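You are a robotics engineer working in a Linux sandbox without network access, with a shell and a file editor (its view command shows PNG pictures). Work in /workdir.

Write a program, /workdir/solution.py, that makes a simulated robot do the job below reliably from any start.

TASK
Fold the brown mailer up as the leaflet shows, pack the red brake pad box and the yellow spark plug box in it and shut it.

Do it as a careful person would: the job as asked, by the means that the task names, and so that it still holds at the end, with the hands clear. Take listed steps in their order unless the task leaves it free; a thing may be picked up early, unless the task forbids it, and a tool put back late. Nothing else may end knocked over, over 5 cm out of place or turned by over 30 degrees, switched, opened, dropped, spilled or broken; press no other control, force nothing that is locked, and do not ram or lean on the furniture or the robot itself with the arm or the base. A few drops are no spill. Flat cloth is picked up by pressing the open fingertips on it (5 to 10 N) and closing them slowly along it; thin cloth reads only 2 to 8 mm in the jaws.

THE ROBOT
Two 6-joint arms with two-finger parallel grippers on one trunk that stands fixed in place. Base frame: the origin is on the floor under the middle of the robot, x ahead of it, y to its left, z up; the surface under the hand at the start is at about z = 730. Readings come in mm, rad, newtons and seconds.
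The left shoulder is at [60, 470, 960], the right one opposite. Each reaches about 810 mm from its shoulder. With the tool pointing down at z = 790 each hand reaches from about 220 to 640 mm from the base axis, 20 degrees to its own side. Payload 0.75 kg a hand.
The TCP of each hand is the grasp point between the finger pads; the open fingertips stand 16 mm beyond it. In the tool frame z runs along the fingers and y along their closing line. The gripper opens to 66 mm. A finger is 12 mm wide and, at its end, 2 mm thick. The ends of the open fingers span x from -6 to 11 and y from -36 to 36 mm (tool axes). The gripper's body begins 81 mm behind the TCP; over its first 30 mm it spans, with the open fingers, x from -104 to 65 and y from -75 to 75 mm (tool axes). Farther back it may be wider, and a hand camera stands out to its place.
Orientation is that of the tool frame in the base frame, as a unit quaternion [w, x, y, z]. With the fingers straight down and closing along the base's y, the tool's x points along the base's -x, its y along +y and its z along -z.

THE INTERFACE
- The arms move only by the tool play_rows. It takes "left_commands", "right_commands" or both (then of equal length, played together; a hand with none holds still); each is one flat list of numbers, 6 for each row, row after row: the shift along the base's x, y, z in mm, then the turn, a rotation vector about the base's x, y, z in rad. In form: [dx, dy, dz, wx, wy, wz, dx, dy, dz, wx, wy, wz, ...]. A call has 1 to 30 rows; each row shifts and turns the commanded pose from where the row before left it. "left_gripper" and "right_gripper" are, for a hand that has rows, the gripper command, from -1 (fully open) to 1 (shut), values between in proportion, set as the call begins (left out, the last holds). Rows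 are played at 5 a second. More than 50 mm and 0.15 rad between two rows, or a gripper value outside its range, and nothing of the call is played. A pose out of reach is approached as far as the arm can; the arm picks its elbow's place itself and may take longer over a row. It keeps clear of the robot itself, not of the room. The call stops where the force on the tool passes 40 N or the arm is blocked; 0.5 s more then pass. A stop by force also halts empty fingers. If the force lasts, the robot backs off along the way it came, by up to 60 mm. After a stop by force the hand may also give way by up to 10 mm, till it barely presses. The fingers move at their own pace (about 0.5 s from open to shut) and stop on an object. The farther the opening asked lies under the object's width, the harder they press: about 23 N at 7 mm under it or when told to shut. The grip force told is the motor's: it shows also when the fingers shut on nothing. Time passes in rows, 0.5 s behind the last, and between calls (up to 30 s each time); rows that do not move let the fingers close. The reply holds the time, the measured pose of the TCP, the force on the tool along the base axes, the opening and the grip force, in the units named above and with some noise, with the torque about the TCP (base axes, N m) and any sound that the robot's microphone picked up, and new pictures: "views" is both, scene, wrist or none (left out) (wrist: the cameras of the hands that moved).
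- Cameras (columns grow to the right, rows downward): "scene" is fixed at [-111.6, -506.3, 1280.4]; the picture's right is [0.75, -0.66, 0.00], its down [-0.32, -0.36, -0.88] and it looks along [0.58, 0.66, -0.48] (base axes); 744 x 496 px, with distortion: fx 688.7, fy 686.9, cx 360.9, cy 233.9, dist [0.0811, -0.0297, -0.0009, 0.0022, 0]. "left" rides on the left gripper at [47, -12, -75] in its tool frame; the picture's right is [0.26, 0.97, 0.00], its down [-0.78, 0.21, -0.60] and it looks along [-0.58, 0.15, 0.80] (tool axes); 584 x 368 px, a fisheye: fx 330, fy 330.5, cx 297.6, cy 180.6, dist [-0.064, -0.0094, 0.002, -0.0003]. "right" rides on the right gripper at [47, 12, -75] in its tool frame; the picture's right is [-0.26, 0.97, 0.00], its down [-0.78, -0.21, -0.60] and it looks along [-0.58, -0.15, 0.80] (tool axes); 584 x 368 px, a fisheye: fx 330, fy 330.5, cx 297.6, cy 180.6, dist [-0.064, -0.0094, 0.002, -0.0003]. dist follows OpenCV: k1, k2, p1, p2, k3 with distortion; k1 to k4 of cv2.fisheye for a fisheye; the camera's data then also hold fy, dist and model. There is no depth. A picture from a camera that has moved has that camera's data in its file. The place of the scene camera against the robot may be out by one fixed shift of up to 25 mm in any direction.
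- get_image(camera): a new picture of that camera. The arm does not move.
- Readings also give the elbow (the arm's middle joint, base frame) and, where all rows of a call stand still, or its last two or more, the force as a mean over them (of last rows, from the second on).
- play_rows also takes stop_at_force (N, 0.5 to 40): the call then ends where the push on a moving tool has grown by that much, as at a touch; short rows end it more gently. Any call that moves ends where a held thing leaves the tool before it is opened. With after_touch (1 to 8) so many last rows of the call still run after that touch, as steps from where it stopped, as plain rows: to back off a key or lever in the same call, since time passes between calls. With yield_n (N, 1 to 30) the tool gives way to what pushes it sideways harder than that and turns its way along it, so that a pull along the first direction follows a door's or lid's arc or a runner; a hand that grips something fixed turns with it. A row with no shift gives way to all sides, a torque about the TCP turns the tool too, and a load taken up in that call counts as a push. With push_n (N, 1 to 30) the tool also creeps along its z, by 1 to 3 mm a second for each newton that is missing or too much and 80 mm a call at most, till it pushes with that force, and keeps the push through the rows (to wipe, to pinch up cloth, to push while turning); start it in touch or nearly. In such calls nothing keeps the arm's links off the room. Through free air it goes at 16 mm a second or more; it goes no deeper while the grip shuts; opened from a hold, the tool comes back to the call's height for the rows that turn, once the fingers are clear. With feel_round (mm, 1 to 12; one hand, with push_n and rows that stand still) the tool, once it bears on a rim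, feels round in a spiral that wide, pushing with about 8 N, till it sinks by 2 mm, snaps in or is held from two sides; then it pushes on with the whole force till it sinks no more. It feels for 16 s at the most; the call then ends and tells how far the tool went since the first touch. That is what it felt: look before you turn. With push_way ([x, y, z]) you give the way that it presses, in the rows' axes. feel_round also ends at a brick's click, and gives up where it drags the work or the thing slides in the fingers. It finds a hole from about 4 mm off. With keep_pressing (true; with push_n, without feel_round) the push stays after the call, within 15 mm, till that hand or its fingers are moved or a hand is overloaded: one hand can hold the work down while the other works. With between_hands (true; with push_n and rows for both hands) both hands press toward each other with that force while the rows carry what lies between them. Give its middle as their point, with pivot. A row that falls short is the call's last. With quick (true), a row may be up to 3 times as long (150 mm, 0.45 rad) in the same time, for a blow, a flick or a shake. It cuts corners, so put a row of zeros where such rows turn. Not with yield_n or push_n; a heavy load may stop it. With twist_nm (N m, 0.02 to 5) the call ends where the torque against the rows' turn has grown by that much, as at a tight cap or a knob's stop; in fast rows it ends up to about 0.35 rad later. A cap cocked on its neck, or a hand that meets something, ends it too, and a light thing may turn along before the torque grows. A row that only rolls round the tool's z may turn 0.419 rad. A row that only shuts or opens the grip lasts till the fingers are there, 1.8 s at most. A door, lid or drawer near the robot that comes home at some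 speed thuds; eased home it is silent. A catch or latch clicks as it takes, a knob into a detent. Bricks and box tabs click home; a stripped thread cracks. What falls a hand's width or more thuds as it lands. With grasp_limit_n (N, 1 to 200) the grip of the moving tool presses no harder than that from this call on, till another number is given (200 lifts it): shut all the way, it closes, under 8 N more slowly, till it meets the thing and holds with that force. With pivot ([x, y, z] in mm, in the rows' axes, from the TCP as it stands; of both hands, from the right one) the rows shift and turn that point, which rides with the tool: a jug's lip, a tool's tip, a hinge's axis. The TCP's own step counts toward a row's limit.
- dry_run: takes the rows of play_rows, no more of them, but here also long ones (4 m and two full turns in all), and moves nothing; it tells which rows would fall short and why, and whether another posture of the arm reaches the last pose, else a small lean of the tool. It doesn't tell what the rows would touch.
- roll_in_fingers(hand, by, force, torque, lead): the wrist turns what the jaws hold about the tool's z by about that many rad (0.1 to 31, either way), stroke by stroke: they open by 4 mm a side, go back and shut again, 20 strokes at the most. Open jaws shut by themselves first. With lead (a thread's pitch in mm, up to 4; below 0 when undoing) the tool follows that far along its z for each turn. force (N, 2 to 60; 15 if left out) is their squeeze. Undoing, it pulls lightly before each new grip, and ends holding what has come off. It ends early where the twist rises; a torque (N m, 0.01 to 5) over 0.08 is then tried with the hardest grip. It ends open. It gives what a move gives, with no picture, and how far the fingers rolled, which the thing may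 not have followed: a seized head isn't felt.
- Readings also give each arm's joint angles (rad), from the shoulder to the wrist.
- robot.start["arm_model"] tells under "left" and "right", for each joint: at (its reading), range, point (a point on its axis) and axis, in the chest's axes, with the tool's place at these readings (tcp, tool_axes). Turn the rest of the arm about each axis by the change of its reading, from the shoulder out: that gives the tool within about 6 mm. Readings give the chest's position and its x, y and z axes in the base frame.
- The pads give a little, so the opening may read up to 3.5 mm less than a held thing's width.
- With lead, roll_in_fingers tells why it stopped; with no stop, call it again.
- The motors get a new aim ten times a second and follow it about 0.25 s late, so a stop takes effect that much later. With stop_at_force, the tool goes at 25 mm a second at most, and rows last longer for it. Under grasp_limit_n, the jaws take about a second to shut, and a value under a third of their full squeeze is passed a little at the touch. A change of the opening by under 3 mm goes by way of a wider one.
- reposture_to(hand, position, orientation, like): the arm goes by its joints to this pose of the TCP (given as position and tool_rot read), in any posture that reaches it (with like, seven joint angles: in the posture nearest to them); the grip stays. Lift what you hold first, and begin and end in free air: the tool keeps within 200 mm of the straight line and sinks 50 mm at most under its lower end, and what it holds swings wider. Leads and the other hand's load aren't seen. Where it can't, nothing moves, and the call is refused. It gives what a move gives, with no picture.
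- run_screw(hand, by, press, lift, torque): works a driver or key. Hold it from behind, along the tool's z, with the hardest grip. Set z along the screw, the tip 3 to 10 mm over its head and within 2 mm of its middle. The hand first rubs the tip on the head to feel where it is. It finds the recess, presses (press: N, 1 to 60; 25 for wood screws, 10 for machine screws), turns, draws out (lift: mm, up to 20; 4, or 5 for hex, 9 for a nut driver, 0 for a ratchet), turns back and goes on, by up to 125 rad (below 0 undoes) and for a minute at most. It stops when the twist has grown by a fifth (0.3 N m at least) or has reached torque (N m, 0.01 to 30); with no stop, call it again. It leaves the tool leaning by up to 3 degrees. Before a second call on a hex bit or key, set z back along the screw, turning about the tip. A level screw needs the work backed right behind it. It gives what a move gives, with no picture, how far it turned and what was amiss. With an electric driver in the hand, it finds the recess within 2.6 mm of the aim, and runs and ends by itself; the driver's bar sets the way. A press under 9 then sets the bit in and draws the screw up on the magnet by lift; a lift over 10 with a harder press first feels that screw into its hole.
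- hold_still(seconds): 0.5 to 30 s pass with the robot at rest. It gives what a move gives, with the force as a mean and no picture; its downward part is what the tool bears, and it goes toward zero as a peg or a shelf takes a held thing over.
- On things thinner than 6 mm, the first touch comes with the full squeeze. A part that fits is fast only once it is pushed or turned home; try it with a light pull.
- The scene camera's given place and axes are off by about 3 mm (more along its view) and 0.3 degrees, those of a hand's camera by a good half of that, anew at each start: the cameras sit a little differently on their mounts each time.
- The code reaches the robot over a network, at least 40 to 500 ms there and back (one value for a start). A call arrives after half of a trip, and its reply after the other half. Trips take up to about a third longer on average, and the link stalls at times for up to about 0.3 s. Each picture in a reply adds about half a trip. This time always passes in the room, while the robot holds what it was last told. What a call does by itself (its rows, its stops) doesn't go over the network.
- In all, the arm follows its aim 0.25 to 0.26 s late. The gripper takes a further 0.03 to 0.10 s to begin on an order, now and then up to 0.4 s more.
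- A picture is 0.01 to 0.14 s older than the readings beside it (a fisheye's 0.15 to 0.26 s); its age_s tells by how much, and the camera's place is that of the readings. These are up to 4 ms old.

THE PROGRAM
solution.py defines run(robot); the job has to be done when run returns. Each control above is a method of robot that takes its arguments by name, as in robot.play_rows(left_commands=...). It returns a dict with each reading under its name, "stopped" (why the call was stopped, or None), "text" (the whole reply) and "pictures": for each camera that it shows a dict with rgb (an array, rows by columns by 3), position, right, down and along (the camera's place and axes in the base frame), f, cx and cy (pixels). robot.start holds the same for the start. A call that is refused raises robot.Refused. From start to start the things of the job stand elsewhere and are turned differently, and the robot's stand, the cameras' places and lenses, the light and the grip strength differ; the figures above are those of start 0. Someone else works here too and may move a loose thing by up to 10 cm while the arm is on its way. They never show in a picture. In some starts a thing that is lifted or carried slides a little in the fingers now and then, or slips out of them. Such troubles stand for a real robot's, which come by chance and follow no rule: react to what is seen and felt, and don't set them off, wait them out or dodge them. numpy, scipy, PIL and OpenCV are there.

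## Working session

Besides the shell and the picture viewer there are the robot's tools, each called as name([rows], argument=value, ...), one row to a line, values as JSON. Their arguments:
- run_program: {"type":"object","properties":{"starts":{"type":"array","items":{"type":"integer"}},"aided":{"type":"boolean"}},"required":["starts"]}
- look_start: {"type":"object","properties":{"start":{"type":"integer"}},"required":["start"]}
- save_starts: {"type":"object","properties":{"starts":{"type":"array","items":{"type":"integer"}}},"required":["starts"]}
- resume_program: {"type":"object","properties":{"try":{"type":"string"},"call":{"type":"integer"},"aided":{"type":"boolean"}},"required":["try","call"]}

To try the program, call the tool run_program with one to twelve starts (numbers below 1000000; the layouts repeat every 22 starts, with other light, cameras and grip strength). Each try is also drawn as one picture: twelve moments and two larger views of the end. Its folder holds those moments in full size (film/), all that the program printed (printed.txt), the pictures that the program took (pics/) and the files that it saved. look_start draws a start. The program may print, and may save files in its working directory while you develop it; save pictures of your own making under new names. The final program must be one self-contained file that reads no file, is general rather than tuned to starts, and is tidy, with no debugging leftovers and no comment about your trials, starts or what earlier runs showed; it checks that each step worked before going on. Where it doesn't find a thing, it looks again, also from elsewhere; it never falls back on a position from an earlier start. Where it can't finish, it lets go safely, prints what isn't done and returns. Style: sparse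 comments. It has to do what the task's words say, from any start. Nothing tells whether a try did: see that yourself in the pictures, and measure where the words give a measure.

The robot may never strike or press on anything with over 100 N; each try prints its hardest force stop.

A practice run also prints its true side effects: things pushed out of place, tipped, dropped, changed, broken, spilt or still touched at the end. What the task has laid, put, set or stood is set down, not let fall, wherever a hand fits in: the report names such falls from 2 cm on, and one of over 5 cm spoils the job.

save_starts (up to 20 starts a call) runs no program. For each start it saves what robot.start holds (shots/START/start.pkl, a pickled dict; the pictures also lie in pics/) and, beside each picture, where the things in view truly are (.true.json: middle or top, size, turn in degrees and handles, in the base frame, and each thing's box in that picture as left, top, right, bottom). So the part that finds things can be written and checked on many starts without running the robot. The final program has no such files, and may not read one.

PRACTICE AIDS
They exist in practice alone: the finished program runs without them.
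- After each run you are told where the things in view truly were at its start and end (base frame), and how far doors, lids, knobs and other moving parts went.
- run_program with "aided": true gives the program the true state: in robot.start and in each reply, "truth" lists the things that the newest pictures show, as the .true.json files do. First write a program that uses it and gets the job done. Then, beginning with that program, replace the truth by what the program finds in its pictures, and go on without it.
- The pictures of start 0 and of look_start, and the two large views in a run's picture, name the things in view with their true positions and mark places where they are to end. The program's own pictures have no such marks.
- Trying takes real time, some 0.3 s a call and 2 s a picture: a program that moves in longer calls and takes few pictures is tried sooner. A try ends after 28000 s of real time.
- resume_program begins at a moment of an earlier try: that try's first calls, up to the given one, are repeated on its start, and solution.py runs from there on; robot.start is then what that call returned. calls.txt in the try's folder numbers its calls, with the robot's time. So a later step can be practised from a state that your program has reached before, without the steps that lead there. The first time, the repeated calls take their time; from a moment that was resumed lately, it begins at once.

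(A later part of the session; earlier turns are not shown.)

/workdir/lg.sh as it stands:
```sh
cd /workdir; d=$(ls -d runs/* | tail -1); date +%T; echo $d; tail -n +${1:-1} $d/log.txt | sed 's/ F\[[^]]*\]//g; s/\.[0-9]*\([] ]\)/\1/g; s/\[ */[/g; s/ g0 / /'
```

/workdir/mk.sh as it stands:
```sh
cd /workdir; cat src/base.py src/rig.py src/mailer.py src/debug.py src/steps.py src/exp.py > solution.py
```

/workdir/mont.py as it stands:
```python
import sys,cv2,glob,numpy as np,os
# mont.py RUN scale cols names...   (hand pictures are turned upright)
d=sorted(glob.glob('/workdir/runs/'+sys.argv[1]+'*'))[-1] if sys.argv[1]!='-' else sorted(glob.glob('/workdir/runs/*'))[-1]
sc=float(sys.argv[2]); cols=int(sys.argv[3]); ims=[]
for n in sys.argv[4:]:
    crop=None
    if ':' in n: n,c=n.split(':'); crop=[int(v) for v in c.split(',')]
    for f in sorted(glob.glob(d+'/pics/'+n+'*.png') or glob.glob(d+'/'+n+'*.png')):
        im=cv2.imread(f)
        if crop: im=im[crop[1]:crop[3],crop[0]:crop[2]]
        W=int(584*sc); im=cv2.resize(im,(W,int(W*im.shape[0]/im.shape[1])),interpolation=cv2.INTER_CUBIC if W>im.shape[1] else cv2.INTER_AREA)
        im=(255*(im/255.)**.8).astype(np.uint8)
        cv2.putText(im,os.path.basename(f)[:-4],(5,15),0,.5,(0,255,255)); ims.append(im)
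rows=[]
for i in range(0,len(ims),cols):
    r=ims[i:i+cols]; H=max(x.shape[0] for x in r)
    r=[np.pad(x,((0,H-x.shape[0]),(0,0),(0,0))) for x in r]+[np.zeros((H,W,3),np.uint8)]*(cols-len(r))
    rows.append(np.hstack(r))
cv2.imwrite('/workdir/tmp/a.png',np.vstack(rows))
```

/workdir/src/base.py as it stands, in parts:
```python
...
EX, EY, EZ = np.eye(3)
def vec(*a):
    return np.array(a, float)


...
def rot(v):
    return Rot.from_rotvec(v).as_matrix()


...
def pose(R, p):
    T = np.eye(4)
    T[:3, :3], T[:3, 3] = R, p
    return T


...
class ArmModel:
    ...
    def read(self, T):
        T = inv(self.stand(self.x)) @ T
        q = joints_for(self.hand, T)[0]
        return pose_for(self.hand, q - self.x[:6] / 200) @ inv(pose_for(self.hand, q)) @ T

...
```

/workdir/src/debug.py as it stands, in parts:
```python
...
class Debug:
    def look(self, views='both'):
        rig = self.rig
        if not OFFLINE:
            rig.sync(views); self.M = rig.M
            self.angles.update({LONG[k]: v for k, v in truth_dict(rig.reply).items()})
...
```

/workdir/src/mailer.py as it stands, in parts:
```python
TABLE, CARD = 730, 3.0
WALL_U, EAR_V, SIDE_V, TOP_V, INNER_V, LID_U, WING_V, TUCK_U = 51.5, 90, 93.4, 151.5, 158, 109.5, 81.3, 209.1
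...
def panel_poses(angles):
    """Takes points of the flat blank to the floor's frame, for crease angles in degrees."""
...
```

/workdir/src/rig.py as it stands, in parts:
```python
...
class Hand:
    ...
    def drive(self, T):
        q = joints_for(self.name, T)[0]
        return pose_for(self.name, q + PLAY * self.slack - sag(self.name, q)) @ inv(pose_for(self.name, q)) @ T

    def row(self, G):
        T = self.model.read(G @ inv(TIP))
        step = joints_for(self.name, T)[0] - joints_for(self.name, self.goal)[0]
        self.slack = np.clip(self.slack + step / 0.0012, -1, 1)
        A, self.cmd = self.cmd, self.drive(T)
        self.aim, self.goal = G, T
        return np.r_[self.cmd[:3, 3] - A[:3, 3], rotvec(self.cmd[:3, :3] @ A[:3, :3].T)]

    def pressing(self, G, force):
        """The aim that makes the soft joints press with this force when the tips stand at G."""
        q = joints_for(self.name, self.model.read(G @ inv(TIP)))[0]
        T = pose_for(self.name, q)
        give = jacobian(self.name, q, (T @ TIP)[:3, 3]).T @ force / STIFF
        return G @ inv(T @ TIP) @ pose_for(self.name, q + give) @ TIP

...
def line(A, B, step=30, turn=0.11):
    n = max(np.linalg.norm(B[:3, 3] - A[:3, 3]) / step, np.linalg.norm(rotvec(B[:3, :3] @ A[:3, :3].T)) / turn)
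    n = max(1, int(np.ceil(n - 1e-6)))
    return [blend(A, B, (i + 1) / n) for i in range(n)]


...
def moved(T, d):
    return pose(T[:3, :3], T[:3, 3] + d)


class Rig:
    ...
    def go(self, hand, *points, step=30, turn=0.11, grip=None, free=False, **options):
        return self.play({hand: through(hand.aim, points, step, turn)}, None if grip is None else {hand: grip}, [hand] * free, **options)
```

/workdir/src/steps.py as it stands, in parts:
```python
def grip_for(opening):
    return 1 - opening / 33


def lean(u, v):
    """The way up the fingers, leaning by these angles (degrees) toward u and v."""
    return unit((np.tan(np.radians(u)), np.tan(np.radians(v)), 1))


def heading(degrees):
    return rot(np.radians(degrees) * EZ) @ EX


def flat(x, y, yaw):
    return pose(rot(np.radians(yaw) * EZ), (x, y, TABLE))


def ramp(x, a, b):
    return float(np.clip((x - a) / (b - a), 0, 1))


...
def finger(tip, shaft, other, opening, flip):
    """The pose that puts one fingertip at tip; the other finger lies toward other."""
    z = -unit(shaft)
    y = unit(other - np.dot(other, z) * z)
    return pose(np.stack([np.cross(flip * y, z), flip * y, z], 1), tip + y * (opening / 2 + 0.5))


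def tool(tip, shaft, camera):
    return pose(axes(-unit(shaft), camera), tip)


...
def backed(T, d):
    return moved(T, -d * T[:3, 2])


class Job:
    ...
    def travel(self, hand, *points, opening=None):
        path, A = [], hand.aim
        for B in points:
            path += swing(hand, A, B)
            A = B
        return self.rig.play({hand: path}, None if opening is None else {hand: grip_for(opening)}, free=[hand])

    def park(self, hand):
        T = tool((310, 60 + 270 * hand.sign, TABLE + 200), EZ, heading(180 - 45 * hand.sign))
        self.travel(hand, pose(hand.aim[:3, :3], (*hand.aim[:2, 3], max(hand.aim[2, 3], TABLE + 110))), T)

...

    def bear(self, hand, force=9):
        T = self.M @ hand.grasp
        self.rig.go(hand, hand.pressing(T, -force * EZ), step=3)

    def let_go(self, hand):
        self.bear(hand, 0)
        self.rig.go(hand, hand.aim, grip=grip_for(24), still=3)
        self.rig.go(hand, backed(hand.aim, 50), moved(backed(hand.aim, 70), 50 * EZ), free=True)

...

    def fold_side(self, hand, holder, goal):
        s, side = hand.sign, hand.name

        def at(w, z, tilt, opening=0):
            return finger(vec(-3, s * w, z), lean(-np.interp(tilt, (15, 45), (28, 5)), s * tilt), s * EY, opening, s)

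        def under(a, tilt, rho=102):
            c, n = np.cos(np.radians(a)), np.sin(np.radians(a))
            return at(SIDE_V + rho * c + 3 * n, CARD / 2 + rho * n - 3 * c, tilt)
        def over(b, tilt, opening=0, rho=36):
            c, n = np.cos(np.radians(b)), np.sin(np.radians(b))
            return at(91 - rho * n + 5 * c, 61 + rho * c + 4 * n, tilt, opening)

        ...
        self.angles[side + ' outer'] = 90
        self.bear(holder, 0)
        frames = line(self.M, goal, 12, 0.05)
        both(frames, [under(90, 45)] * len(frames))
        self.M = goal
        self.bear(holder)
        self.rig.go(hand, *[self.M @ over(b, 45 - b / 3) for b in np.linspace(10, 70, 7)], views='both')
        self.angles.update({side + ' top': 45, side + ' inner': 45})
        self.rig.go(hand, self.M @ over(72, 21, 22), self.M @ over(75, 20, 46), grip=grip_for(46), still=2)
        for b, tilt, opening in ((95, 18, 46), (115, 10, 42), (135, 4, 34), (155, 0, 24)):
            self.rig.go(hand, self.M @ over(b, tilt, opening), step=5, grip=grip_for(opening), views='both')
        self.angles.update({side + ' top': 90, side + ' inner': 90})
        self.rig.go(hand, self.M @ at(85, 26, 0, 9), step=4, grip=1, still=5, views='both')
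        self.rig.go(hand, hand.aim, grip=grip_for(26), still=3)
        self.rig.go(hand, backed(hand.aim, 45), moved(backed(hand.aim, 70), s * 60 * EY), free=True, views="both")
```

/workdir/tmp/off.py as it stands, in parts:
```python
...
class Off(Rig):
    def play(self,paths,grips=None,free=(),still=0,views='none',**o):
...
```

resume_program(try="040_start4", call=105, aided=true)

```text
start 4: the program ran to its end; ended at 334 s after 14 calls; force stops 0; side effects: mailer lid is still touched; mailer right inner is still touched; picture: runs/041_start4/film.png
truly, at the start (base frame, mm): brown mailer middle [306.0, 24.0, 731.0], turned -98.0 degrees; red brake pad box middle [545.0, -137.0, 741.0], turned 14.0 degrees; brown mailer inside top [310.0, 24.0, 733.0], turned -98.0 degrees; yellow spark plug box middle [524.0, -251.0, 741.0], turned 76.0 degrees; round orange lens middle [405.0, -300.0, 754.0], turned -90.0 degrees; round orange lens middle [305.0, -300.0, 754.0], turned -90.0 degrees; chrome reflector bowl middle [370.0, -385.0, 741.0], turned -90.0 degrees; blue jet kit box middle [324.0, -230.0, 739.0], turned -90.0 degrees; large white bulb middle [280.0, -417.0, 757.0], turned -90.0 degrees; brown mailer left outer wall middle [324.0, 146.0, 731.0], turned to -0.0 degrees (shut 90.0, open 0.0); brown mailer left back ear middle [400.0, 124.0, 731.0], turned to 0.0 degrees (shut 90.0, open 0.0); brown mailer back wall middle [386.0, 13.0, 731.0], turned to -0.0 degrees (shut 90.0, open 0.0); black lamp housing middle [485.0, -435.0, 744.0], turned -90.0 degrees; brown mailer left wall top middle [328.0, 178.0, 731.0], turned to -0.0 degrees (shut 90.0, open 0.0); red reflector button middle [360.0, -457.0, 737.0],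 turned -90.0 degrees; brown mailer left front ear middle [244.0, 147.0, 731.0], turned to -0.0 degrees (shut 90.0, open 0.0)
truly, at the end (base frame, mm): brown mailer middle [377.0, 46.0, 732.0], turned -89.0 degrees; red brake pad box middle [545.0, -137.0, 741.0], turned 14.0 degrees; yellow spark plug box middle [524.0, -251.0, 741.0], turned 76.0 degrees; brown mailer right inner wall middle [379.0, -34.0, 765.0], turned to 96.4 degrees (shut 90.0, open 0.0); brown mailer right outer wall middle [380.0, -48.0, 761.0], turned to 88.7 degrees (shut 90.0, open 0.0); brown mailer right wall top middle [380.0, -46.0, 791.0], turned to 67.2 degrees (shut 90.0, open 0.0); brown mailer right front ear middle [348.0, -45.0, 761.0], turned to 89.3 degrees (shut 90.0, open 0.0); brown mailer left lid wing middle [421.0, 150.0, 840.0], turned to 0.2 degrees (shut 90.0, open 0.0); brown mailer left back ear middle [404.0, 140.0, 758.0], turned to 80.9 degrees (shut 90.0, open 0.0); brown mailer lid middle [424.0, 47.0, 839.0], turned to 2.5 degrees (shut 90.0, open 0.0); brown mailer right lid wing middle [427.0, -56.0, 840.0], turned to -1.5 degrees (shut 90.0, open 0.0); brown mailer back wall middle [428.0, 47.0, 761.0], turned to 91.5 degrees (shut 90.0, open 0.0); brown mailer left front ear middle [343.0, 139.0, 761.0], turned to 78.7 degrees (shut 90.0, open 0.0); brown mailer front wall middle [324.0, 44.0, 760.0], turned to 85.5 degrees (shut 90.0, open 0.0); brown mailer left outer wall middle [374.0, 168.0, 732.0], turned to 0.7 degrees (shut 90.0, open 0.0); brown mailer left wall top middle [373.0, 201.0, 732.0], turned to 0.7 degrees (shut 90.0, open 0.0)
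truly, parts that move: brown mailer left outer wall turns from 90 (shut) to 0 (open) degrees: -0 at the start, -0 to 0.9 on the way, 0.7 at the end; brown mailer left back ear turns from 90 (shut) to 0 (open) degrees: 0 at the start, 0 to 81 on the way, 80.9 at the end; brown mailer back wall turns from 90 (shut) to 0 (open) degrees: -0 at the start, -0 to 91.5 on the way, 91.5 at the end; brown mailer left wall top turns from 90 (shut) to 0 (open) degrees: -0 at the start, -0 to 0.8 on the way, 0.7 at the end; brown mailer left front ear turns from 90 (shut) to 0 (open) degrees: -0 at the start, -0 to 78.8 on the way, 78.7 at the end; brown mailer right wall top turns from 90 (shut) to 0 (open) degrees: 75.5 at the start, 58.6 to 75.5 on the way, 67.2 at the end; brown mailer right inner wall turns from 90 (shut) to 0 (open) degrees: 79.8 at the start, 79.8 to 114 on the way, 96.4 at the end; brown mailer right front ear turns from 90 (shut) to 0 (open) degrees: 89.3 at the start, 89.1 to 90 on the way, 89.3 at the end
```

```bash
cd /workdir; sh lg.sh
```

```text
20:27:54
runs/041_start4
106 script r [-6 -88 41] d[-3 3 0] o26  M377,44,731 1 t0 B=91 F=86 lbe=81 lfe=79 lid=2 rfe=89 ri=94 ro=88 rt=62 rw=-2
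107 script r [-6 -86 43] d[-3 6 2] o20 g1  ri=96 rt=59 rw=-3
108 script r [-4 -86 42] d[-1 6 5] o20 g1  
109 script r [-3 -86 40 ] d[0 6 6] o20 g1  ri=99
110 script r [-4 -86 34] d[-1 6 4] o20  ri=104
111 script r [-2 -89 33 ] d[0 3 3] o11 g3  ri=112 ro=90 rt=64
112 script r [-2 -90 29] d[1 3 4] o8 g17  M377,45,731 1 t0 rt=67
113 script r [-2 -90 29] d[1 3 8] o8 g17  
114 script r [-1 -89 29] d[2 3 12] o8 g17  
115 script r [-0 -89 27] d[3 4 14] o8 g17  
116 script r [-0 -89 27] d[3 4 13] o8 g17  rt=68
117 script r [0 -89 24] d[4 4 14] o9 g18  M377,46,731 1 t0 ri=111 rw=-2
118 script r [0 -90 23] d[4 3 10] o8 g17  rt=70
119 script r [0 -87 25] d[0 2 2] o27  M377,46,732 1 t0 ri=96 ro=89 rt=67
```

```bash
cd /workdir; python3 - <<'E'
s=open('src/steps.py').read()
s=s.replace('''    def bear(self, hand, force=9):
        T = self.M @ hand.grasp
        self.rig.go(hand, hand.pressing(T, -force * EZ), step=3)
''','''    def hold_back(self, hand):
        """Pinches the root of the lid from the side and stands the back wall upright."""
        s = hand.sign
        at = lambda a: panel_poses({'back': a})['lid'] @ tool((120, s * 72, CARD / 2), heading(70 * s), -EX)
        T, hand.grasp = self.M @ at(self.angles['back']), at(93)
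        self.travel(hand, moved(backed(T, 95), 30 * EZ), backed(T, 95), opening=40)
        self.rig.go(hand, T, step=12, free=True)
        self.rig.go(hand, T, grip=1, still=5)
        self.rig.go(hand, self.M @ hand.grasp, step=4)
        self.angles['back'] = 90

    def bear(self, hand, force=9):
        T = self.M @ hand.grasp
        self.rig.go(hand, hand.pressing(T, -force * EZ), step=3)
''')
i=s.index("        self.rig.go(hand, self.M @ over(72, 21, 22)")
s=s[:i]+'''        self.rig.go(hand, self.M @ over(72, 21, 22), self.M @ over(75, 20, 46), grip=grip_for(46), still=2)
        self.angles.update({side + ' top': 90, side + ' inner': 90})
        for z, tilt, opening in ((60, 16, 43), (48, 12, 40), (40, 8, 36), (34, 4, 31), (28, 0, 25), (22, 0, 20), (17, 0, 15), (14, 0, 11)):
            w = 90 - opening * np.cos(np.radians(tilt))
            self.rig.go(hand, self.M @ at(w, z, tilt, opening), step=4, grip=grip_for(opening), still=1)
        self.rig.go(hand, self.M @ at(83, 10, 0, 9), step=4, grip=grip_for(6), still=5, views='both')
        self.rig.go(hand, hand.now, grip=grip_for(26), still=3)
'''
open('src/steps.py','w').write(s)
E
cat > src/exp.py <<'E'


START, STATE = 4, ('033_start4', 76)
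def script(j):
    L, R = j.L, j.R
    j.let_go(L)
    j.look()
    j.hold_back(L)
    j.fold_side(R, L, flat(370, 30, 0))
E
sh mk.sh; python3 tmp/off.py 4 r v
```

```text
both:574<fold_side [l rail/left_wing -16] [l rail/lid -16] [l eye/left_wing 2] [l mount/left_wing -6] [l motor/left_wing -23] [l eye/back 4] [l eye/left_back_ear -7] [l d405/tuck -7] [l mount/lid -6] [l mount/tuck -5] [l motor/lid -17]
fold_side:595<script [r d405/tuck -3]
fold_side:596<script [r d405/lid 3] [r d405/tuck -3]
fold_side:597<script [r d405/lid 3] [r d405/tuck -2]
time 58
```

```bash
cd /workdir; sed -i 's/np.interp(tilt, (15, 45), (28, 5))/np.interp(tilt, (15, 45), (32, 5))/' src/steps.py; sh mk.sh; python3 tmp/off.py 4 r v
```

```text
both:574<fold_side [l rail/left_wing -16] [l rail/lid -16] [l eye/left_wing 2] [l mount/left_wing -6] [l motor/left_wing -23] [l eye/back 4] [l eye/left_back_ear -7] [l d405/tuck -7] [l mount/lid -6] [l mount/tuck -5] [l motor/lid -17]
fold_side:595<script [r d405/tuck 3]
time 58
```

resume_program(try="033_start4", call=76, aided=true)

```text
start 4: the program ran to its end; ended at 299 s after 29 calls; force stops 0; side effects: mailer lid is still touched; picture: runs/042_start4/film.png
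truly, at the start (base frame, mm): brown mailer middle [306.0, 24.0, 731.0], turned -98.0 degrees; red brake pad box middle [545.0, -137.0, 741.0], turned 14.0 degrees; brown mailer inside top [310.0, 24.0, 733.0], turned -98.0 degrees; yellow spark plug box middle [524.0, -251.0, 741.0], turned 76.0 degrees; round orange lens middle [405.0, -300.0, 754.0], turned -90.0 degrees; round orange lens middle [305.0, -300.0, 754.0], turned -90.0 degrees; chrome reflector bowl middle [370.0, -385.0, 741.0], turned -90.0 degrees; blue jet kit box middle [324.0, -230.0, 739.0], turned -90.0 degrees; large white bulb middle [280.0, -417.0, 757.0], turned -90.0 degrees; brown mailer left outer wall middle [324.0, 146.0, 731.0], turned to -0.0 degrees (shut 90.0, open 0.0); brown mailer left back ear middle [400.0, 124.0, 731.0], turned to 0.0 degrees (shut 90.0, open 0.0); brown mailer back wall middle [386.0, 13.0, 731.0], turned to -0.0 degrees (shut 90.0, open 0.0); black lamp housing middle [485.0, -435.0, 744.0], turned -90.0 degrees; brown mailer left wall top middle [328.0, 178.0, 731.0], turned to -0.0 degrees (shut 90.0, open 0.0); red reflector button middle [360.0, -457.0, 737.0], turned -90.0 degrees; brown mailer left front ear middle [244.0, 147.0, 731.0], turned to -0.0 degrees (shut 90.0, open 0.0)
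truly, at the end (base frame, mm): brown mailer middle [365.0, 40.0, 732.0], turned -93.0 degrees; red brake pad box middle [545.0, -137.0, 741.0], turned 14.0 degrees; yellow spark plug box middle [524.0, -251.0, 741.0], turned 76.0 degrees; brown mailer right inner wall middle [360.0, -47.0, 763.0], turned to 107.0 degrees (shut 90.0, open 0.0); brown mailer right outer wall middle [360.0, -54.0, 761.0], turned to 89.8 degrees (shut 90.0, open 0.0); brown mailer right wall top middle [360.0, -50.0, 791.0], turned to 72.0 degrees (shut 90.0, open 0.0); brown mailer right front ear middle [328.0, -49.0, 762.0], turned to 89.5 degrees (shut 90.0, open 0.0); brown mailer left lid wing middle [416.0, 140.0, 840.0], turned to 0.3 degrees (shut 90.0, open 0.0); brown mailer left back ear middle [398.0, 132.0, 759.0], turned to 80.9 degrees (shut 90.0, open 0.0); brown mailer right lid wing middle [407.0, -65.0, 840.0], turned to -1.4 degrees (shut 90.0, open 0.0); brown mailer lid middle [411.0, 37.0, 839.0], turned to 2.8 degrees (shut 90.0, open 0.0); brown mailer left front ear middle [336.0, 135.0, 762.0], turned to 78.7 degrees (shut 90.0, open 0.0); brown mailer back wall middle [415.0, 37.0, 761.0], turned to 91.3 degrees (shut 90.0, open 0.0); brown mailer left outer wall middle [370.0, 162.0, 732.0], turned to 0.7 degrees (shut 90.0, open 0.0); brown mailer front wall middle [310.0, 42.0, 760.0], turned to 83.1 degrees (shut 90.0, open 0.0); brown mailer left wall top middle [372.0, 194.0, 732.0], turned to 0.8 degrees (shut 90.0, open 0.0)
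truly, parts that move: brown mailer left outer wall turns from 90 (shut) to 0 (open) degrees: -0 at the start, -0 to 6.8 on the way, 0.7 at the end; brown mailer left back ear turns from 90 (shut) to 0 (open) degrees: 0 at the start, 0 to 81 on the way, 80.9 at the end; brown mailer back wall turns from 90 (shut) to 0 (open) degrees: -0 at the start, -0 to 92.7 on the way, 91.3 at the end; brown mailer left wall top turns from 90 (shut) to 0 (open) degrees: -0 at the start, -0 to 0.8 on the way, 0.8 at the end; brown mailer left front ear turns from 90 (shut) to 0 (open) degrees: -0 at the start, -0 to 78.8 on the way, 78.7 at the end; brown mailer front wall turns from 90 (shut) to 0 (open) degrees: 88.6 at the start, 80.3 to 88.6 on the way, 83.1 at the end; brown mailer right inner wall turns from 90 (shut) to 0 (open) degrees: 0 at the start, 0 to 109 on the way, 107 at the end; brown mailer right wall top turns from 90 (shut) to 0 (open) degrees: 0 at the start, 0 to 88.2 on the way, 72 at the end
```

```bash
cd /workdir; sh lg.sh
```

```text
20:33:22
runs/042_start4
77 bear l [-53 42 41] d[3 -1 4] o2 g33  M386,145,734 0 t1 B=71 F=88 lbe=81 lfe=79 rbe=77 rfe=78
78 let_go l [-52 41 42] d[3 -1 5] o24  M387,145,731 0 t0 F=84
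79 let_go l [-56 87 140] d[-1 0 -1] o24  
80 look l [-55 88 140] d[0 0 -1] o24  
81 hold_back l [76 161 104] d[2 0 4] o40  
82 hold_back l [64 70 66 ] d[-2 -2 -2] o40  
83 hold_back l [67 70 66 ] d[1 1 -2] o2 g33  M386,148,732 0 t0 B=74 lid=2
84 hold_back l [49 70 68] d[1 1 -1] o2 g33  B=90
85 fold_side l [48 80 78 ] d[2 1 0] o2 g32  M387,152,758 -1 t13 lo=7 ro=-2
86 fold_side r [-2 -245 46] d[-1 -1 1] o0 g26  M388,152,759 -1 t13
87 fold_side r [-2 -209 34] d[0 0 0] o0 g25  
88 both l [50 70 70] d[3 4 0] o2 g33 | r [-2 -190 48] d[1 -1 -1] o0 g25  M387,151,733 0 t1 B=89 lo=1 rbe=78 ri=9 ro=23 rt=10
89 bear l [50 70 67] d[15 -1 18] o2 g33  M385,152,731 0 t0 lid=4
90 fold_side r [2 -106 103] d[3 -2 0] o0 g26  M384,153,732 0 t0 B=90 rfe=86 ri=7 ro=77 rt=9
91 bear l [48 71 73] d[5 3 4] o2 g33  M391,149,736 -1 t3 B=89 lid=1 ri=5 ro=81 rt=7
92 both l [50 70 69] d[2 3 0] o2 g33 | r [1 -101 100] d[1 0 -2] o0 g26  M369,35,734 -1 t1 B=90 rfe=87 ri=4 ro=82 rt=6
93 bear l [47 69 67] d[12 -5 21] o2 g33  M367,36,731 -2 t0 B=93 lid=0 rw=-6
94 fold_side r [14 -70 79] d[8 -2 2] o0 g25  M364,39,731 -3 t0 B=91 F=80 lid=2 rfe=90 ri=13 ro=90 rt=46 rw=-2
95 fold_side r [12 -84 71] d[1 4 3] o46  rfe=89 ri=11 ro=88 rt=60
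96 fold_side r [12 -77 58] d[3 1 3] o43  rfe=91 ri=18 rt=78
97 fold_side r [9 -75 49] d[0 4 5] o41 g1  ri=32 rt=81
98 fold_side r [9 -77 41] d[0 4 4] o36  F=82 rfe=94 ri=46 ro=90 rt=83
99 fold_side r [8 -79 37] d[1 4 4] o31  ri=58 rt=85
100 fold_side r [8 -82 31] d[0 4 4] o25  rfe=93 ri=69 rt=86
101 fold_side r [8 -85 26 ] d[0 4 4] o20 g1  F=83 rfe=89 ri=76 ro=89 rt=88
102 fold_side r [8 -85 25] d[0 7 9] o18 g16  ri=85 rt=82
103 fold_side r [8 -89 20] d[1 5 6] o11 g2  M364,40,731 -3 t0 ri=107 rt=70
104 fold_side r [8 -89 19] d[1 8 10] o9 g15  M365,40,731 -3 t0 ri=109 ro=90
105 fold_side r [8 -88 20] d[0 2 1] o26  M365,40,732 -3 t0 ri=107 rt=72
```

```bash
cd /workdir; python3 - <<'E'
import pickle
L=pickle.load(open('/workdir/runs/042_start4/log.pkl','rb'))
base=set(L[80].keys())
for i in range(99,106):
    print(i,[ (k,L[i][k]) for k in L[i] if k not in base and 'mean' not in k], [l for l in L[i]['text'].split('\n') if not l.startswith(('left','right','chest','time'))][:3])
E
python3 mont.py 042_start4 1.0 2 c104_right c104_scene
```

```text
99 [("right joints allow a turn about the tool's z of", [1.222, -4.712])] []
100 [("right joints allow a turn about the tool's z of", [1.222, -4.712])] []
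101 [("right joints allow a turn about the tool's z of", [1.222, -4.712])] []
102 [("right joints allow a turn about the tool's z of", [1.222, -4.712])] []
103 [("right joints allow a turn about the tool's z of", [1.222, -4.712])] []
104 [("right joints allow a turn about the tool's z of", [1.222, -4.712])] []
105 [("right joints allow a turn about the tool's z of", [1.222, -4.712])] []
```

View /workdir/tmp/a.png

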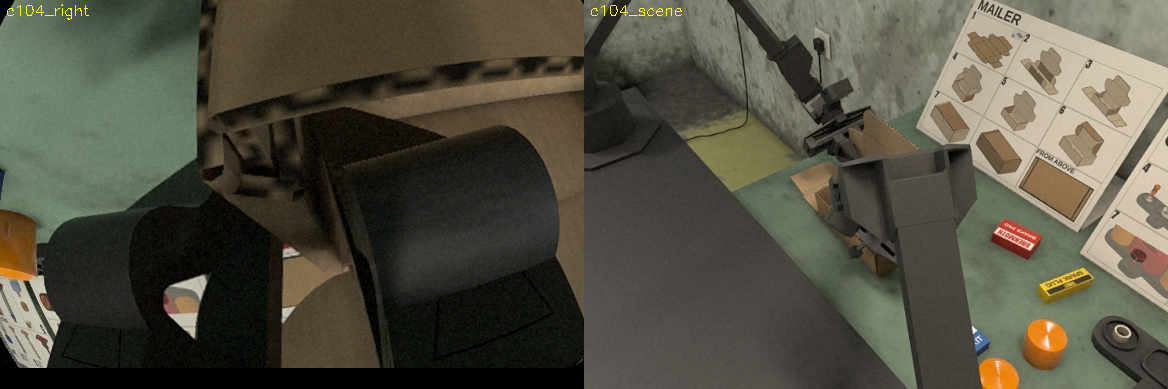

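```bash
cd /workdir
cat > src/exp.py <<'E'


START, STATE = 4, ('042_start4', 105)
def script(j):
    L, R, rig = j.L, j.R, j.rig
    M = rig.M = pose(rot(EZ * -.05), (365, 40, 730))
    rig.go(R, backed(R.aim, 60), free=True, views='both')
    top = lambda z, u=0: M @ tool((u, -88, z), lean(-30, -20), -EX)
    j.travel(R, top(85), opening=0)
    rig.go(R, top(66), step=5, free=True, views='both')
    for f in (2, 5, 10):
        rig.go(R, R.pressing(top(62), -f * EZ), step=3, still=2)
    rig.go(R, top(85), step=8, free=True)
    fr = lambda u, z=45: M @ tool((u, -60, z), lean(-30, -40), -EX)
    j.travel(R, fr(-85, 90), fr(-85))
    rig.go(R, fr(-62), step=6, free=True)
    rig.go(R, fr(-54), step=3, still=2)
    rig.go(R, fr(-48), step=3, still=2)
    rig.go(R, fr(-85), fr(-85, 90), step=8, free=True)
    j.travel(R, top(85), opening=0)
    rig.go(R, top(66), step=5, free=True, views='both')
    for f in (2, 5, 10):
        rig.go(R, R.pressing(top(62), -f * EZ), step=3, still=2)
    rig.go(R, top(95), step=8, free=True)
E
sh mk.sh;  python3 tmp/off.py 4 r v
```

```text
script:612<<module> [r base d405 -20] [r base rail 0] [r wrist 13] [r base eye -6] [r base motor 7]
script:613<<module> [r base eye -2]
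script:616<<module> [r base eye -6] [r base motor 7] [r wrist 13]
script:617<<module> [r wrist 14] [r base rail 0] [r base d405 -20]
time 50
```

resume_program(try="042_start4", call=105, aided=true)

```text
start 4: the program crashed; ended at 330 s after 14 calls; force stops 0; side effects: mailer lid is still touched; picture: runs/043_start4/film.png
truly, at the start (base frame, mm): brown mailer middle [306.0, 24.0, 731.0], turned -98.0 degrees; red brake pad box middle [545.0, -137.0, 741.0], turned 14.0 degrees; brown mailer inside top [310.0, 24.0, 733.0], turned -98.0 degrees; yellow spark plug box middle [524.0, -251.0, 741.0], turned 76.0 degrees; round orange lens middle [405.0, -300.0, 754.0], turned -90.0 degrees; round orange lens middle [305.0, -300.0, 754.0], turned -90.0 degrees; chrome reflector bowl middle [370.0, -385.0, 741.0], turned -90.0 degrees; blue jet kit box middle [324.0, -230.0, 739.0], turned -90.0 degrees; large white bulb middle [280.0, -417.0, 757.0], turned -90.0 degrees; brown mailer left outer wall middle [324.0, 146.0, 731.0], turned to -0.0 degrees (shut 90.0, open 0.0); brown mailer left back ear middle [400.0, 124.0, 731.0], turned to 0.0 degrees (shut 90.0, open 0.0); brown mailer back wall middle [386.0, 13.0, 731.0], turned to -0.0 degrees (shut 90.0, open 0.0); black lamp housing middle [485.0, -435.0, 744.0], turned -90.0 degrees; brown mailer left wall top middle [328.0, 178.0, 731.0], turned to -0.0 degrees (shut 90.0, open 0.0); red reflector button middle [360.0, -457.0, 737.0], turned -90.0 degrees; brown mailer left front ear middle [244.0, 147.0, 731.0], turned to -0.0 degrees (shut 90.0, open 0.0)
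truly, at the end (base frame, mm): brown mailer middle [356.0, 40.0, 732.0], turned -96.0 degrees; red brake pad box middle [545.0, -137.0, 741.0], turned 14.0 degrees; brown mailer inside top [360.0, 39.0, 733.0], turned -96.0 degrees; yellow spark plug box middle [524.0, -251.0, 741.0], turned 76.0 degrees; brown mailer left lid wing middle [414.0, 137.0, 840.0], turned to 0.3 degrees (shut 90.0, open 0.0); brown mailer left back ear middle [395.0, 129.0, 759.0], turned to 80.9 degrees (shut 90.0, open 0.0); brown mailer right front ear middle [314.0, -46.0, 762.0], turned to 89.8 degrees (shut 90.0, open 0.0); brown mailer lid middle [403.0, 35.0, 839.0], turned to 2.6 degrees (shut 90.0, open 0.0); brown mailer left front ear middle [333.0, 137.0, 762.0], turned to 78.7 degrees (shut 90.0, open 0.0); brown mailer back wall middle [407.0, 34.0, 761.0], turned to 91.3 degrees (shut 90.0, open 0.0); brown mailer left outer wall middle [369.0, 161.0, 732.0], turned to 0.7 degrees (shut 90.0, open 0.0); brown mailer right inner wall middle [347.0, -46.0, 762.0], turned to 97.3 degrees (shut 90.0, open 0.0); brown mailer right outer wall middle [346.0, -53.0, 761.0], turned to 89.6 degrees (shut 90.0, open 0.0); brown mailer front wall middle [301.0, 45.0, 760.0], turned to 82.0 degrees (shut 90.0, open 0.0); brown mailer left wall top middle [373.0, 193.0, 732.0], turned to 0.7 degrees (shut 90.0, open 0.0); brown mailer right lid wing middle [392.0, -68.0, 840.0], turned to -1.4 degrees (shut 90.0, open 0.0)
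truly, parts that move: brown mailer left outer wall turns from 90 (shut) to 0 (open) degrees: -0 at the start, -0 to 6.8 on the way, 0.7 at the end; brown mailer left back ear turns from 90 (shut) to 0 (open) degrees: 0 at the start, 0 to 81 on the way, 80.9 at the end; brown mailer back wall turns from 90 (shut) to 0 (open) degrees: -0 at the start, -0 to 92.7 on the way, 91.3 at the end; brown mailer left wall top turns from 90 (shut) to 0 (open) degrees: -0 at the start, -0 to 0.8 on the way, 0.7 at the end; brown mailer left front ear turns from 90 (shut) to 0 (open) degrees: -0 at the start, -0 to 78.8 on the way, 78.7 at the end; brown mailer front wall turns from 90 (shut) to 0 (open) degrees: 88.6 at the start, 80.5 to 88.6 on the way, 82 at the end; brown mailer right inner wall turns from 90 (shut) to 0 (open) degrees: 0 at the start, 0 to 109 on the way, 97.3 at the end; brown mailer right wall top turns from 90 (shut) to 0 (open) degrees: 0 at the start, 0 to 88.2 on the way, 81.9 at the end
Traceback (most recent call last):
  File "solution.py", line 392, in run
    try: script(job)
         ~~~~~~^^^^^
  File "solution.py", line 617, in script
    j.travel(R, top(85), opening=0)
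    ~~~~~~~~^^^^^^^^^^^^^^^^^^^^^^^
  File "solution.py", line 455, in travel
    return self.rig.play({hand: path}, None if opening is None else {hand: grip_for(opening)}, free=[hand])
           ~~~~~~~~~~~~~^^^^^^^^^^^^^^^^^^^^^^^^^^^^^^^^^^^^^^^^^^^^^^^^^^^^^^^^^^^^^^^^^^^^^^^^^^^^^^^^^^^
  File "solution.py", line 234, in play
    self.reply = self.robot.play_rows(**args, views=views if k + 30 >= n else 'none', **options)
                 ~~~~~~~~~~~~~~~~~~~~^^^^^^^^^^^^^^^^^^^^^^^^^^^^^^^^^^^^^^^^^^^^^^^^^^^^^^^^^^^
Refused: row 1 steps farther than a row can; nothing moved
```

```bash
cd /workdir; sh lg.sh
```

```text
20:37:46
runs/043_start4
106 script r [-24 -90 69] d[-1 2 0] o26  M365,40,732 -3 t0 B=91 F=83 lbe=81 lfe=79 lid=3 rfe=90 ri=107 ro=90 rt=72 rw=-1
107 script r [1 -91 83] d[1 -3 -2] o0 g26  
108 script r [-0 -87 66] d[-1 0 0] o0 g26  M365,40,731 -3 t0 ri=105 rt=74
109 script r [-0 -85 62] d[0 4 4] o0 g26  M364,40,731 -3 t0 ri=100 rt=79
110 script r [-0 -85 62] d[2 7 8] o0 g25  heard:click ri=98 rt=81
111 script r [-0 -85 62 ] d[6 12 16] o0 g25  
112 script r [-0 -85 84] d[-1 2 -1] o0 g25  M364,39,732 -3 t0 ri=97 rt=82
113 script r [-49 -65 96] d[3 5 8] o0 g26  
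114 script r [-49 -65 96] d[0 0 0] o0 g26  right:row 1 (row 1: the arm would meet the robot's body; short by 2 mm and 0 rad) 
115 script r [-49 -65 96] d[0 0 0] o0 g26  right:row 1 (row 1: the arm would meet the robot's body; short by 2 mm and 0 rad) 
116 script r [-50 -63 99] d[0 0 0] o0 g25  right:row 2 (row 2: the arm would meet the robot's body; short by 1 mm and 0 rad) 
117 script r [-43 -58 57] d[4 1 13] o0 g26  M364,39,731 -3 t0
118 script r [-72 -66 95] d[0 -3 5] o0 g26  M356,40,732 -6 t0 F=82
```

```bash
cd /workdir
python3 - <<'E'
s=open('src/rig.py').read()
s=s.replace("""        A, self.cmd = self.cmd, self.drive(T)
""","""        A, B = self.cmd, self.drive(T)
        self.cmd = line(A, B, 49, 0.148)[0]
""")
open('src/rig.py','w').write(s)
E
cat > src/exp.py <<'E'


START, STATE = 4, ('042_start4', 104)
def script(j):
    L, R, rig = j.L, j.R, j.rig
    T = R.aim
    rig.go(R, moved(T, 6 * EZ), grip=1, grasp_limit_n=5, still=5)
    for z in (0, -4, -8):
        rig.go(R, moved(T, z * EZ), step=2, still=1)
    rig.go(R, R.aim, grip=1, grasp_limit_n=2, still=5)
    rig.go(R, R.now, grip=grip_for(26), still=3)
E
sh mk.sh
```

```text
(no output)
```

resume_program(try="042_start4", call=104, aided=true)

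```text
start 4: the program ran to its end; ended at 307 s after 6 calls; force stops 0; side effects: mailer lid is still touched; picture: runs/044_start4/film.png
truly, at the start (base frame, mm): brown mailer middle [306.0, 24.0, 731.0], turned -98.0 degrees; red brake pad box middle [545.0, -137.0, 741.0], turned 14.0 degrees; brown mailer inside top [310.0, 24.0, 733.0], turned -98.0 degrees; yellow spark plug box middle [524.0, -251.0, 741.0], turned 76.0 degrees; round orange lens middle [405.0, -300.0, 754.0], turned -90.0 degrees; round orange lens middle [305.0, -300.0, 754.0], turned -90.0 degrees; chrome reflector bowl middle [370.0, -385.0, 741.0], turned -90.0 degrees; blue jet kit box middle [324.0, -230.0, 739.0], turned -90.0 degrees; large white bulb middle [280.0, -417.0, 757.0], turned -90.0 degrees; brown mailer left outer wall middle [324.0, 146.0, 731.0], turned to -0.0 degrees (shut 90.0, open 0.0); brown mailer left back ear middle [400.0, 124.0, 731.0], turned to 0.0 degrees (shut 90.0, open 0.0); brown mailer back wall middle [386.0, 13.0, 731.0], turned to -0.0 degrees (shut 90.0, open 0.0); black lamp housing middle [485.0, -435.0, 744.0], turned -90.0 degrees; brown mailer left wall top middle [328.0, 178.0, 731.0], turned to -0.0 degrees (shut 90.0, open 0.0); red reflector button middle [360.0, -457.0, 737.0], turned -90.0 degrees; brown mailer left front ear middle [244.0, 147.0, 731.0], turned to -0.0 degrees (shut 90.0, open 0.0)
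truly, at the end (base frame, mm): brown mailer middle [363.0, 39.0, 732.0], turned -93.0 degrees; red brake pad box middle [545.0, -137.0, 741.0], turned 14.0 degrees; yellow spark plug box middle [524.0, -251.0, 741.0], turned 76.0 degrees; brown mailer right outer wall middle [359.0, -55.0, 761.0], turned to 89.6 degrees (shut 90.0, open 0.0); brown mailer right inner wall middle [359.0, -48.0, 763.0], turned to 101.2 degrees (shut 90.0, open 0.0); brown mailer right wall top middle [359.0, -51.0, 790.0], turned to 77.9 degrees (shut 90.0, open 0.0); brown mailer right front ear middle [327.0, -50.0, 762.0], turned to 89.4 degrees (shut 90.0, open 0.0); brown mailer left lid wing middle [415.0, 140.0, 840.0], turned to 0.3 degrees (shut 90.0, open 0.0); brown mailer left back ear middle [396.0, 131.0, 759.0], turned to 80.9 degrees (shut 90.0, open 0.0); brown mailer lid middle [410.0, 37.0, 839.0], turned to 2.7 degrees (shut 90.0, open 0.0); brown mailer left front ear middle [335.0, 134.0, 762.0], turned to 78.7 degrees (shut 90.0, open 0.0); brown mailer back wall middle [414.0, 36.0, 761.0], turned to 91.3 degrees (shut 90.0, open 0.0); brown mailer right lid wing middle [406.0, -66.0, 840.0], turned to -1.4 degrees (shut 90.0, open 0.0); brown mailer left outer wall middle [369.0, 161.0, 732.0], turned to 0.7 degrees (shut 90.0, open 0.0); brown mailer front wall middle [309.0, 41.0, 760.0], turned to 83.1 degrees (shut 90.0, open 0.0); brown mailer left wall top middle [371.0, 193.0, 732.0], turned to 0.8 degrees (shut 90.0, open 0.0)
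truly, parts that move: brown mailer left outer wall turns from 90 (shut) to 0 (open) degrees: -0 at the start, -0 to 6.8 on the way, 0.7 at the end; brown mailer left back ear turns from 90 (shut) to 0 (open) degrees: 0 at the start, 0 to 81 on the way, 80.9 at the end; brown mailer back wall turns from 90 (shut) to 0 (open) degrees: -0 at the start, -0 to 92.7 on the way, 91.3 at the end; brown mailer left wall top turns from 90 (shut) to 0 (open) degrees: -0 at the start, -0 to 0.8 on the way, 0.8 at the end; brown mailer left front ear turns from 90 (shut) to 0 (open) degrees: -0 at the start, -0 to 78.8 on the way, 78.7 at the end; brown mailer front wall turns from 90 (shut) to 0 (open) degrees: 88.6 at the start, 80.5 to 88.6 on the way, 83.1 at the end; brown mailer right inner wall turns from 90 (shut) to 0 (open) degrees: 0 at the start, 0 to 109 on the way, 101.2 at the end; brown mailer right wall top turns from 90 (shut) to 0 (open) degrees: 0 at the start, 0 to 88.2 on the way, 77.9 at the end
```

```bash
cd /workdir; sh lg.sh
```

```text
20:41:20
runs/044_start4
105 script r [8 -90 19] d[0 6 4] o9 g14  M363,38,732 -3 t0 B=91 F=83 lbe=81 lfe=79 lid=3 rfe=90 ri=109 ro=90 rt=72 rw=-1
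106 script r [8 -89 19] d[0 6 10] o9 g14  M363,38,731 -3 t0
107 script r [9 -89 18] d[1 7 12] o9 g14  ri=107 rt=73
108 script r [10 -89 14] d[2 6 13] o9 g14  M363,39,731 -3 t0 ri=104 rt=76
109 script r [10 -89 14] d[2 7 12] o9 g14  ri=103 rt=78
110 script r [10 -89 11] d[0 1 -3] o26  M363,39,732 -3 t0 ri=101
```

```bash
cd /workdir
python3 - <<'E'
s=open('src/steps.py').read()
i=s.index("    def fold_side(")
s=s[:i]+'''    def hold_side(self, hand):
        s = hand.sign
        hand.grasp = tool((0, s * 90, 38), lean(-12, 0), EX)
        T = self.M @ hand.grasp
        self.travel(hand, backed(T, 110), backed(T, 45), opening=44)
        self.rig.go(hand, T, step=10, free=True)
        self.rig.go(hand, T, grip=1, still=5)

    def raise_flap(self, hand, holder, goal):
        """The holder tips the box so that a finger gets under the side flap and stands it up."""
        s = hand.sign

        def under(a, tilt, rho=102):
            c, n = np.cos(np.radians(a)), np.sin(np.radians(a))
            return across(s, SIDE_V + rho * c + 3 * n, CARD / 2 + rho * n - 3 * c, tilt)

        def tilted(a):
            R, p = rot(np.radians(a) * s * EX), vec(0, -s * 95, 0)
            return self.M @ pose(R, p - R @ p + a / 3 * EZ)

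        def both(frames, poses, **options):
            return self.rig.play({holder: [M @ holder.grasp for M in frames], hand: [M @ T for M, T in zip(frames, poses)]}, **options)
        self.rig.go(holder, *[tilted(a) @ holder.grasp for a in np.linspace(2, 13, 6)])
        first = tilted(13) @ under(-18, 58, 112)
        self.travel(hand, moved(first, self.M[:3, :3] @ (0, s * 45, 80)), moved(first, self.M[:3, :3] @ (0, s * 35, 10)), opening=0)
        self.rig.go(hand, first, step=12, free=True)
        t = np.linspace(0, 1, 9)[1:]
        both([tilted(13 - 13 * x) for x in t], [under(-18 + 48 * x, 58 - 13 * x, 112 - 10 * x) for x in t])
        self.bear(holder)
        self.rig.go(hand, *[self.M @ under(a, 45) for a in np.linspace(36, 90, 10)])
        self.angles[hand.name + ' outer'] = 90
        if goal is not self.M:
            self.bear(holder, 0)
            frames, self.M = line(self.M, goal, 12, 0.05), goal
            both(frames, [under(90, 45)] * len(frames))
            self.bear(holder)

    def roll_in(self, hand):
        """One fingertip rolls the inner wall down while the other finger keeps the outer wall upright."""
        s, side, go = hand.sign, hand.name, self.rig.go
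        at = lambda *a: self.M @ across(s, *a)

        def over(b, tilt, opening=0):
            c, n = np.cos(np.radians(b)), np.sin(np.radians(b))
            return at(91 - 36 * n + 5 * c, 61 + 36 * c + 4 * n, tilt, opening)
        go(hand, *[over(b, 45 - b / 3) for b in np.linspace(10, 70, 7)])
        self.angles.update({side + ' top': 90, side + ' inner': 90})
        go(hand, over(72, 21, 22), over(75, 20, 46), grip=grip_for(46), still=2)
        for z, tilt, opening in ((60, 16, 43), (48, 12, 40), (40, 8, 36), (32, 4, 31), (24, 0, 26), (18, 0, 22)):
            go(hand, at(90 - opening * np.cos(np.radians(tilt)), z, tilt, opening), step=4, grip=grip_for(opening), still=1)
        go(hand, at(83, 22, 0, 9), grip=1, still=5)
        go(hand, hand.aim, grip=1, grasp_limit_n=8, still=4)
        go(hand, hand.pressing(at(85, 14, 0, 9), -16 * EZ), step=2, still=1)
        go(hand, moved(hand.now, -2 * EZ), grip=grip_for(26), grasp_limit_n=200, still=3)
        go(hand, backed(hand.aim, 62), free=True)

    def seat(self, hand):
        """Presses the top of a side wall with the back of a finger, so that the tab clicks home."""
        T = self.M @ across(hand.sign, 76, 60, 50)
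        self.travel(hand, moved(T, 22 * EZ), opening=0)
        self.rig.go(hand, T, hand.pressing(T, -10 * EZ), step=3, still=2)
        self.rig.go(hand, T, moved(T, 30 * EZ), step=10, free=True)
'''
s=s.replace('''def tool(tip''','''def across(s, w, z, tilt, opening=0):
    """A pose at the side wall with the inner fingertip w out from the middle, leaning outward by tilt."""
    return finger(vec(0, s * w, z), lean(-10, s * tilt), s * EY, opening, -s)


def tool(tip''')
open('src/steps.py','w').write(s)
E
cat > src/exp.py <<'E'


START, STATE = 4, ('042_start4', 84)
def script(j):
    L, R = j.L, j.R
    j.raise_flap(R, L, flat(370, 30, 0))
    j.roll_in(R)
    j.seat(R)
    j.let_go(L)
    j.park(L)
    j.look()
    j.hold_side(R)
    j.raise_flap(L, R, j.M)
    j.roll_in(L)
    j.seat(L)
    j.let_go(R)
    j.park(L)
    j.look()
E
sh mk.sh;  python3 tmp/off.py 4 r v
```

```text
both:582<raise_flap [r limit6 2] [r rail/right_inner 0]
raise_flap:590<script [r limit6 -1]
roll_in:606<script [r limit6 -2] [l limit6 -4]
seat:620<script [r rail/right_wing -6] [r d405/tuck -15] [l rail/left_wing -4] [l d405/tuck -18]
time 159
```

```bash
cd /workdir; python3 tmp/off.py 4 r v q | grep -v "^\S*<script l" | head -60 | cut -c1-100
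```

```text
raise_flap:585<script r [ 37.  34. 113.  93.  31. 127.]
raise_flap:586<script r [ 41.  37. 107.  93.  28. 130.]
both:582<raise_flap l [   8.   41.  113.   89.   68. -156.]
both:582<raise_flap r [ 43.  36. 106.  92.  25. 135.]
bear:536<raise_flap l [   8.   42.  113.   85.   66. -156.]
raise_flap:590<script r [ 51.  38.  89.  60.  24. 176.]
bear:536<raise_flap l [   8.   41.  113.   89.   68. -156.]
both:582<raise_flap l [  25.   43.  109.  103.   60. -154.]
both:582<raise_flap r [ 42.  24. 114.  84.  26. 144.]
bear:536<raise_flap l [  25.   44.  109.   99.   58. -154.]
roll_in:606<script r [  53.   32.   94.   10.   31. -136.]
roll_in:608<script r [  52.   32.   97.    9.   30. -137.]
roll_in:610<script r [  54.   35.   92.    3.   34. -130.]
roll_in:610<script r [  55.   38.   89.   -2.   38. -125.]
roll_in:610<script r [  56.   40.   86.   -6.   42. -121.]
roll_in:610<script r [  57.   42.   83.   -8.   47. -118.]
roll_in:610<script r [  57.   44.   80.  -11.   51. -116.]
roll_in:610<script r [  57.   45.   80.  -11.   50. -116.]
roll_in:611<script r [  57.   43.   83.  -11.   49. -116.]
roll_in:612<script r [  57.   43.   83.  -11.   49. -116.]
roll_in:613<script r [  57.   45.   84.   -9.   49. -116.]
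roll_in:614<script r [  57.   46.   84.   -9.   48. -116.]
roll_in:615<script r [  57.   38.   85.   -8.   56. -117.]
seat:620<script r [ 42.  30. 113. 101.  30. 127.]
seat:621<script r [ 42.  35. 113. 103.  28. 121.]
seat:622<script r [ 42.  29. 113.  99.  29. 130.]
bear:536<let_go l [  25.   43.  109.  103.   60. -154.]
hold_side:565<script r [  58.   35.   85.  -13.   55. -115.]
hold_side:566<script r [  57.   40.   84.  -13.   50. -115.]
hold_side:567<script r [  57.   40.   84.  -13.   50. -115.]
raise_flap:583<script r [  53.   34.   98.   -4.   31. -122.]
both:582<raise_flap r [  57.   40.   84.  -13.   50. -115.]
both:582<raise_flap l [ 21.  25. 132.  95.  38. 109.]
bear:536<raise_flap r [  57.   41.   85.  -12.   50. -115.]
bear:536<let_go r [  57.   40.   84.  -13.   50. -115.]
let_go:540<script r [  57.   40.   84.  -13.   50. -115.]
let_go:541<script r [  59.   28.   81.  -11.   65. -117.]
both:582<raise_flap [r limit6 2] [r rail/right_inner 0]
raise_flap:590<script [r limit6 -1]
roll_in:606<script [r limit6 -2] [l limit6 -4]
seat:620<script [r rail/right_wing -6] [r d405/tuck -15] [l rail/left_wing -4] [l d405/tuck -18]
time 159
```

```bash
cd /workdir; python3 - <<'E'
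s=open('src/steps.py').read()
s=s.replace("return finger(vec(0, s * w, z), lean(-10, s * tilt), s * EY, opening, -s)","""near = ramp(tilt, 45, 15)
    return finger(vec(9 * near, s * w, z), lean(-8 - 23 * near, s * tilt), s * EY, opening, s)""")
open('src/steps.py','w').write(s)
E
sh mk.sh;  python3 tmp/off.py 4 r v
```

```text
both:583<raise_flap [r rail/right_inner 0] [r d405/tuck -7]
roll_in:607<script [r wrist 14] [l wrist 10]
roll_in:609<script [l wrist 12]
roll_in:611<script [l wrist 14]
roll_in:614<script [r rail/front 1] [l rail/front 4]
roll_in:615<script [r rail/front 0] [r rail/right_front_ear 3] [r rail/right_outer 4] [l rail/front 2]
seat:621<script [r d405/tuck -2] [l d405/tuck -5]
time 138
```

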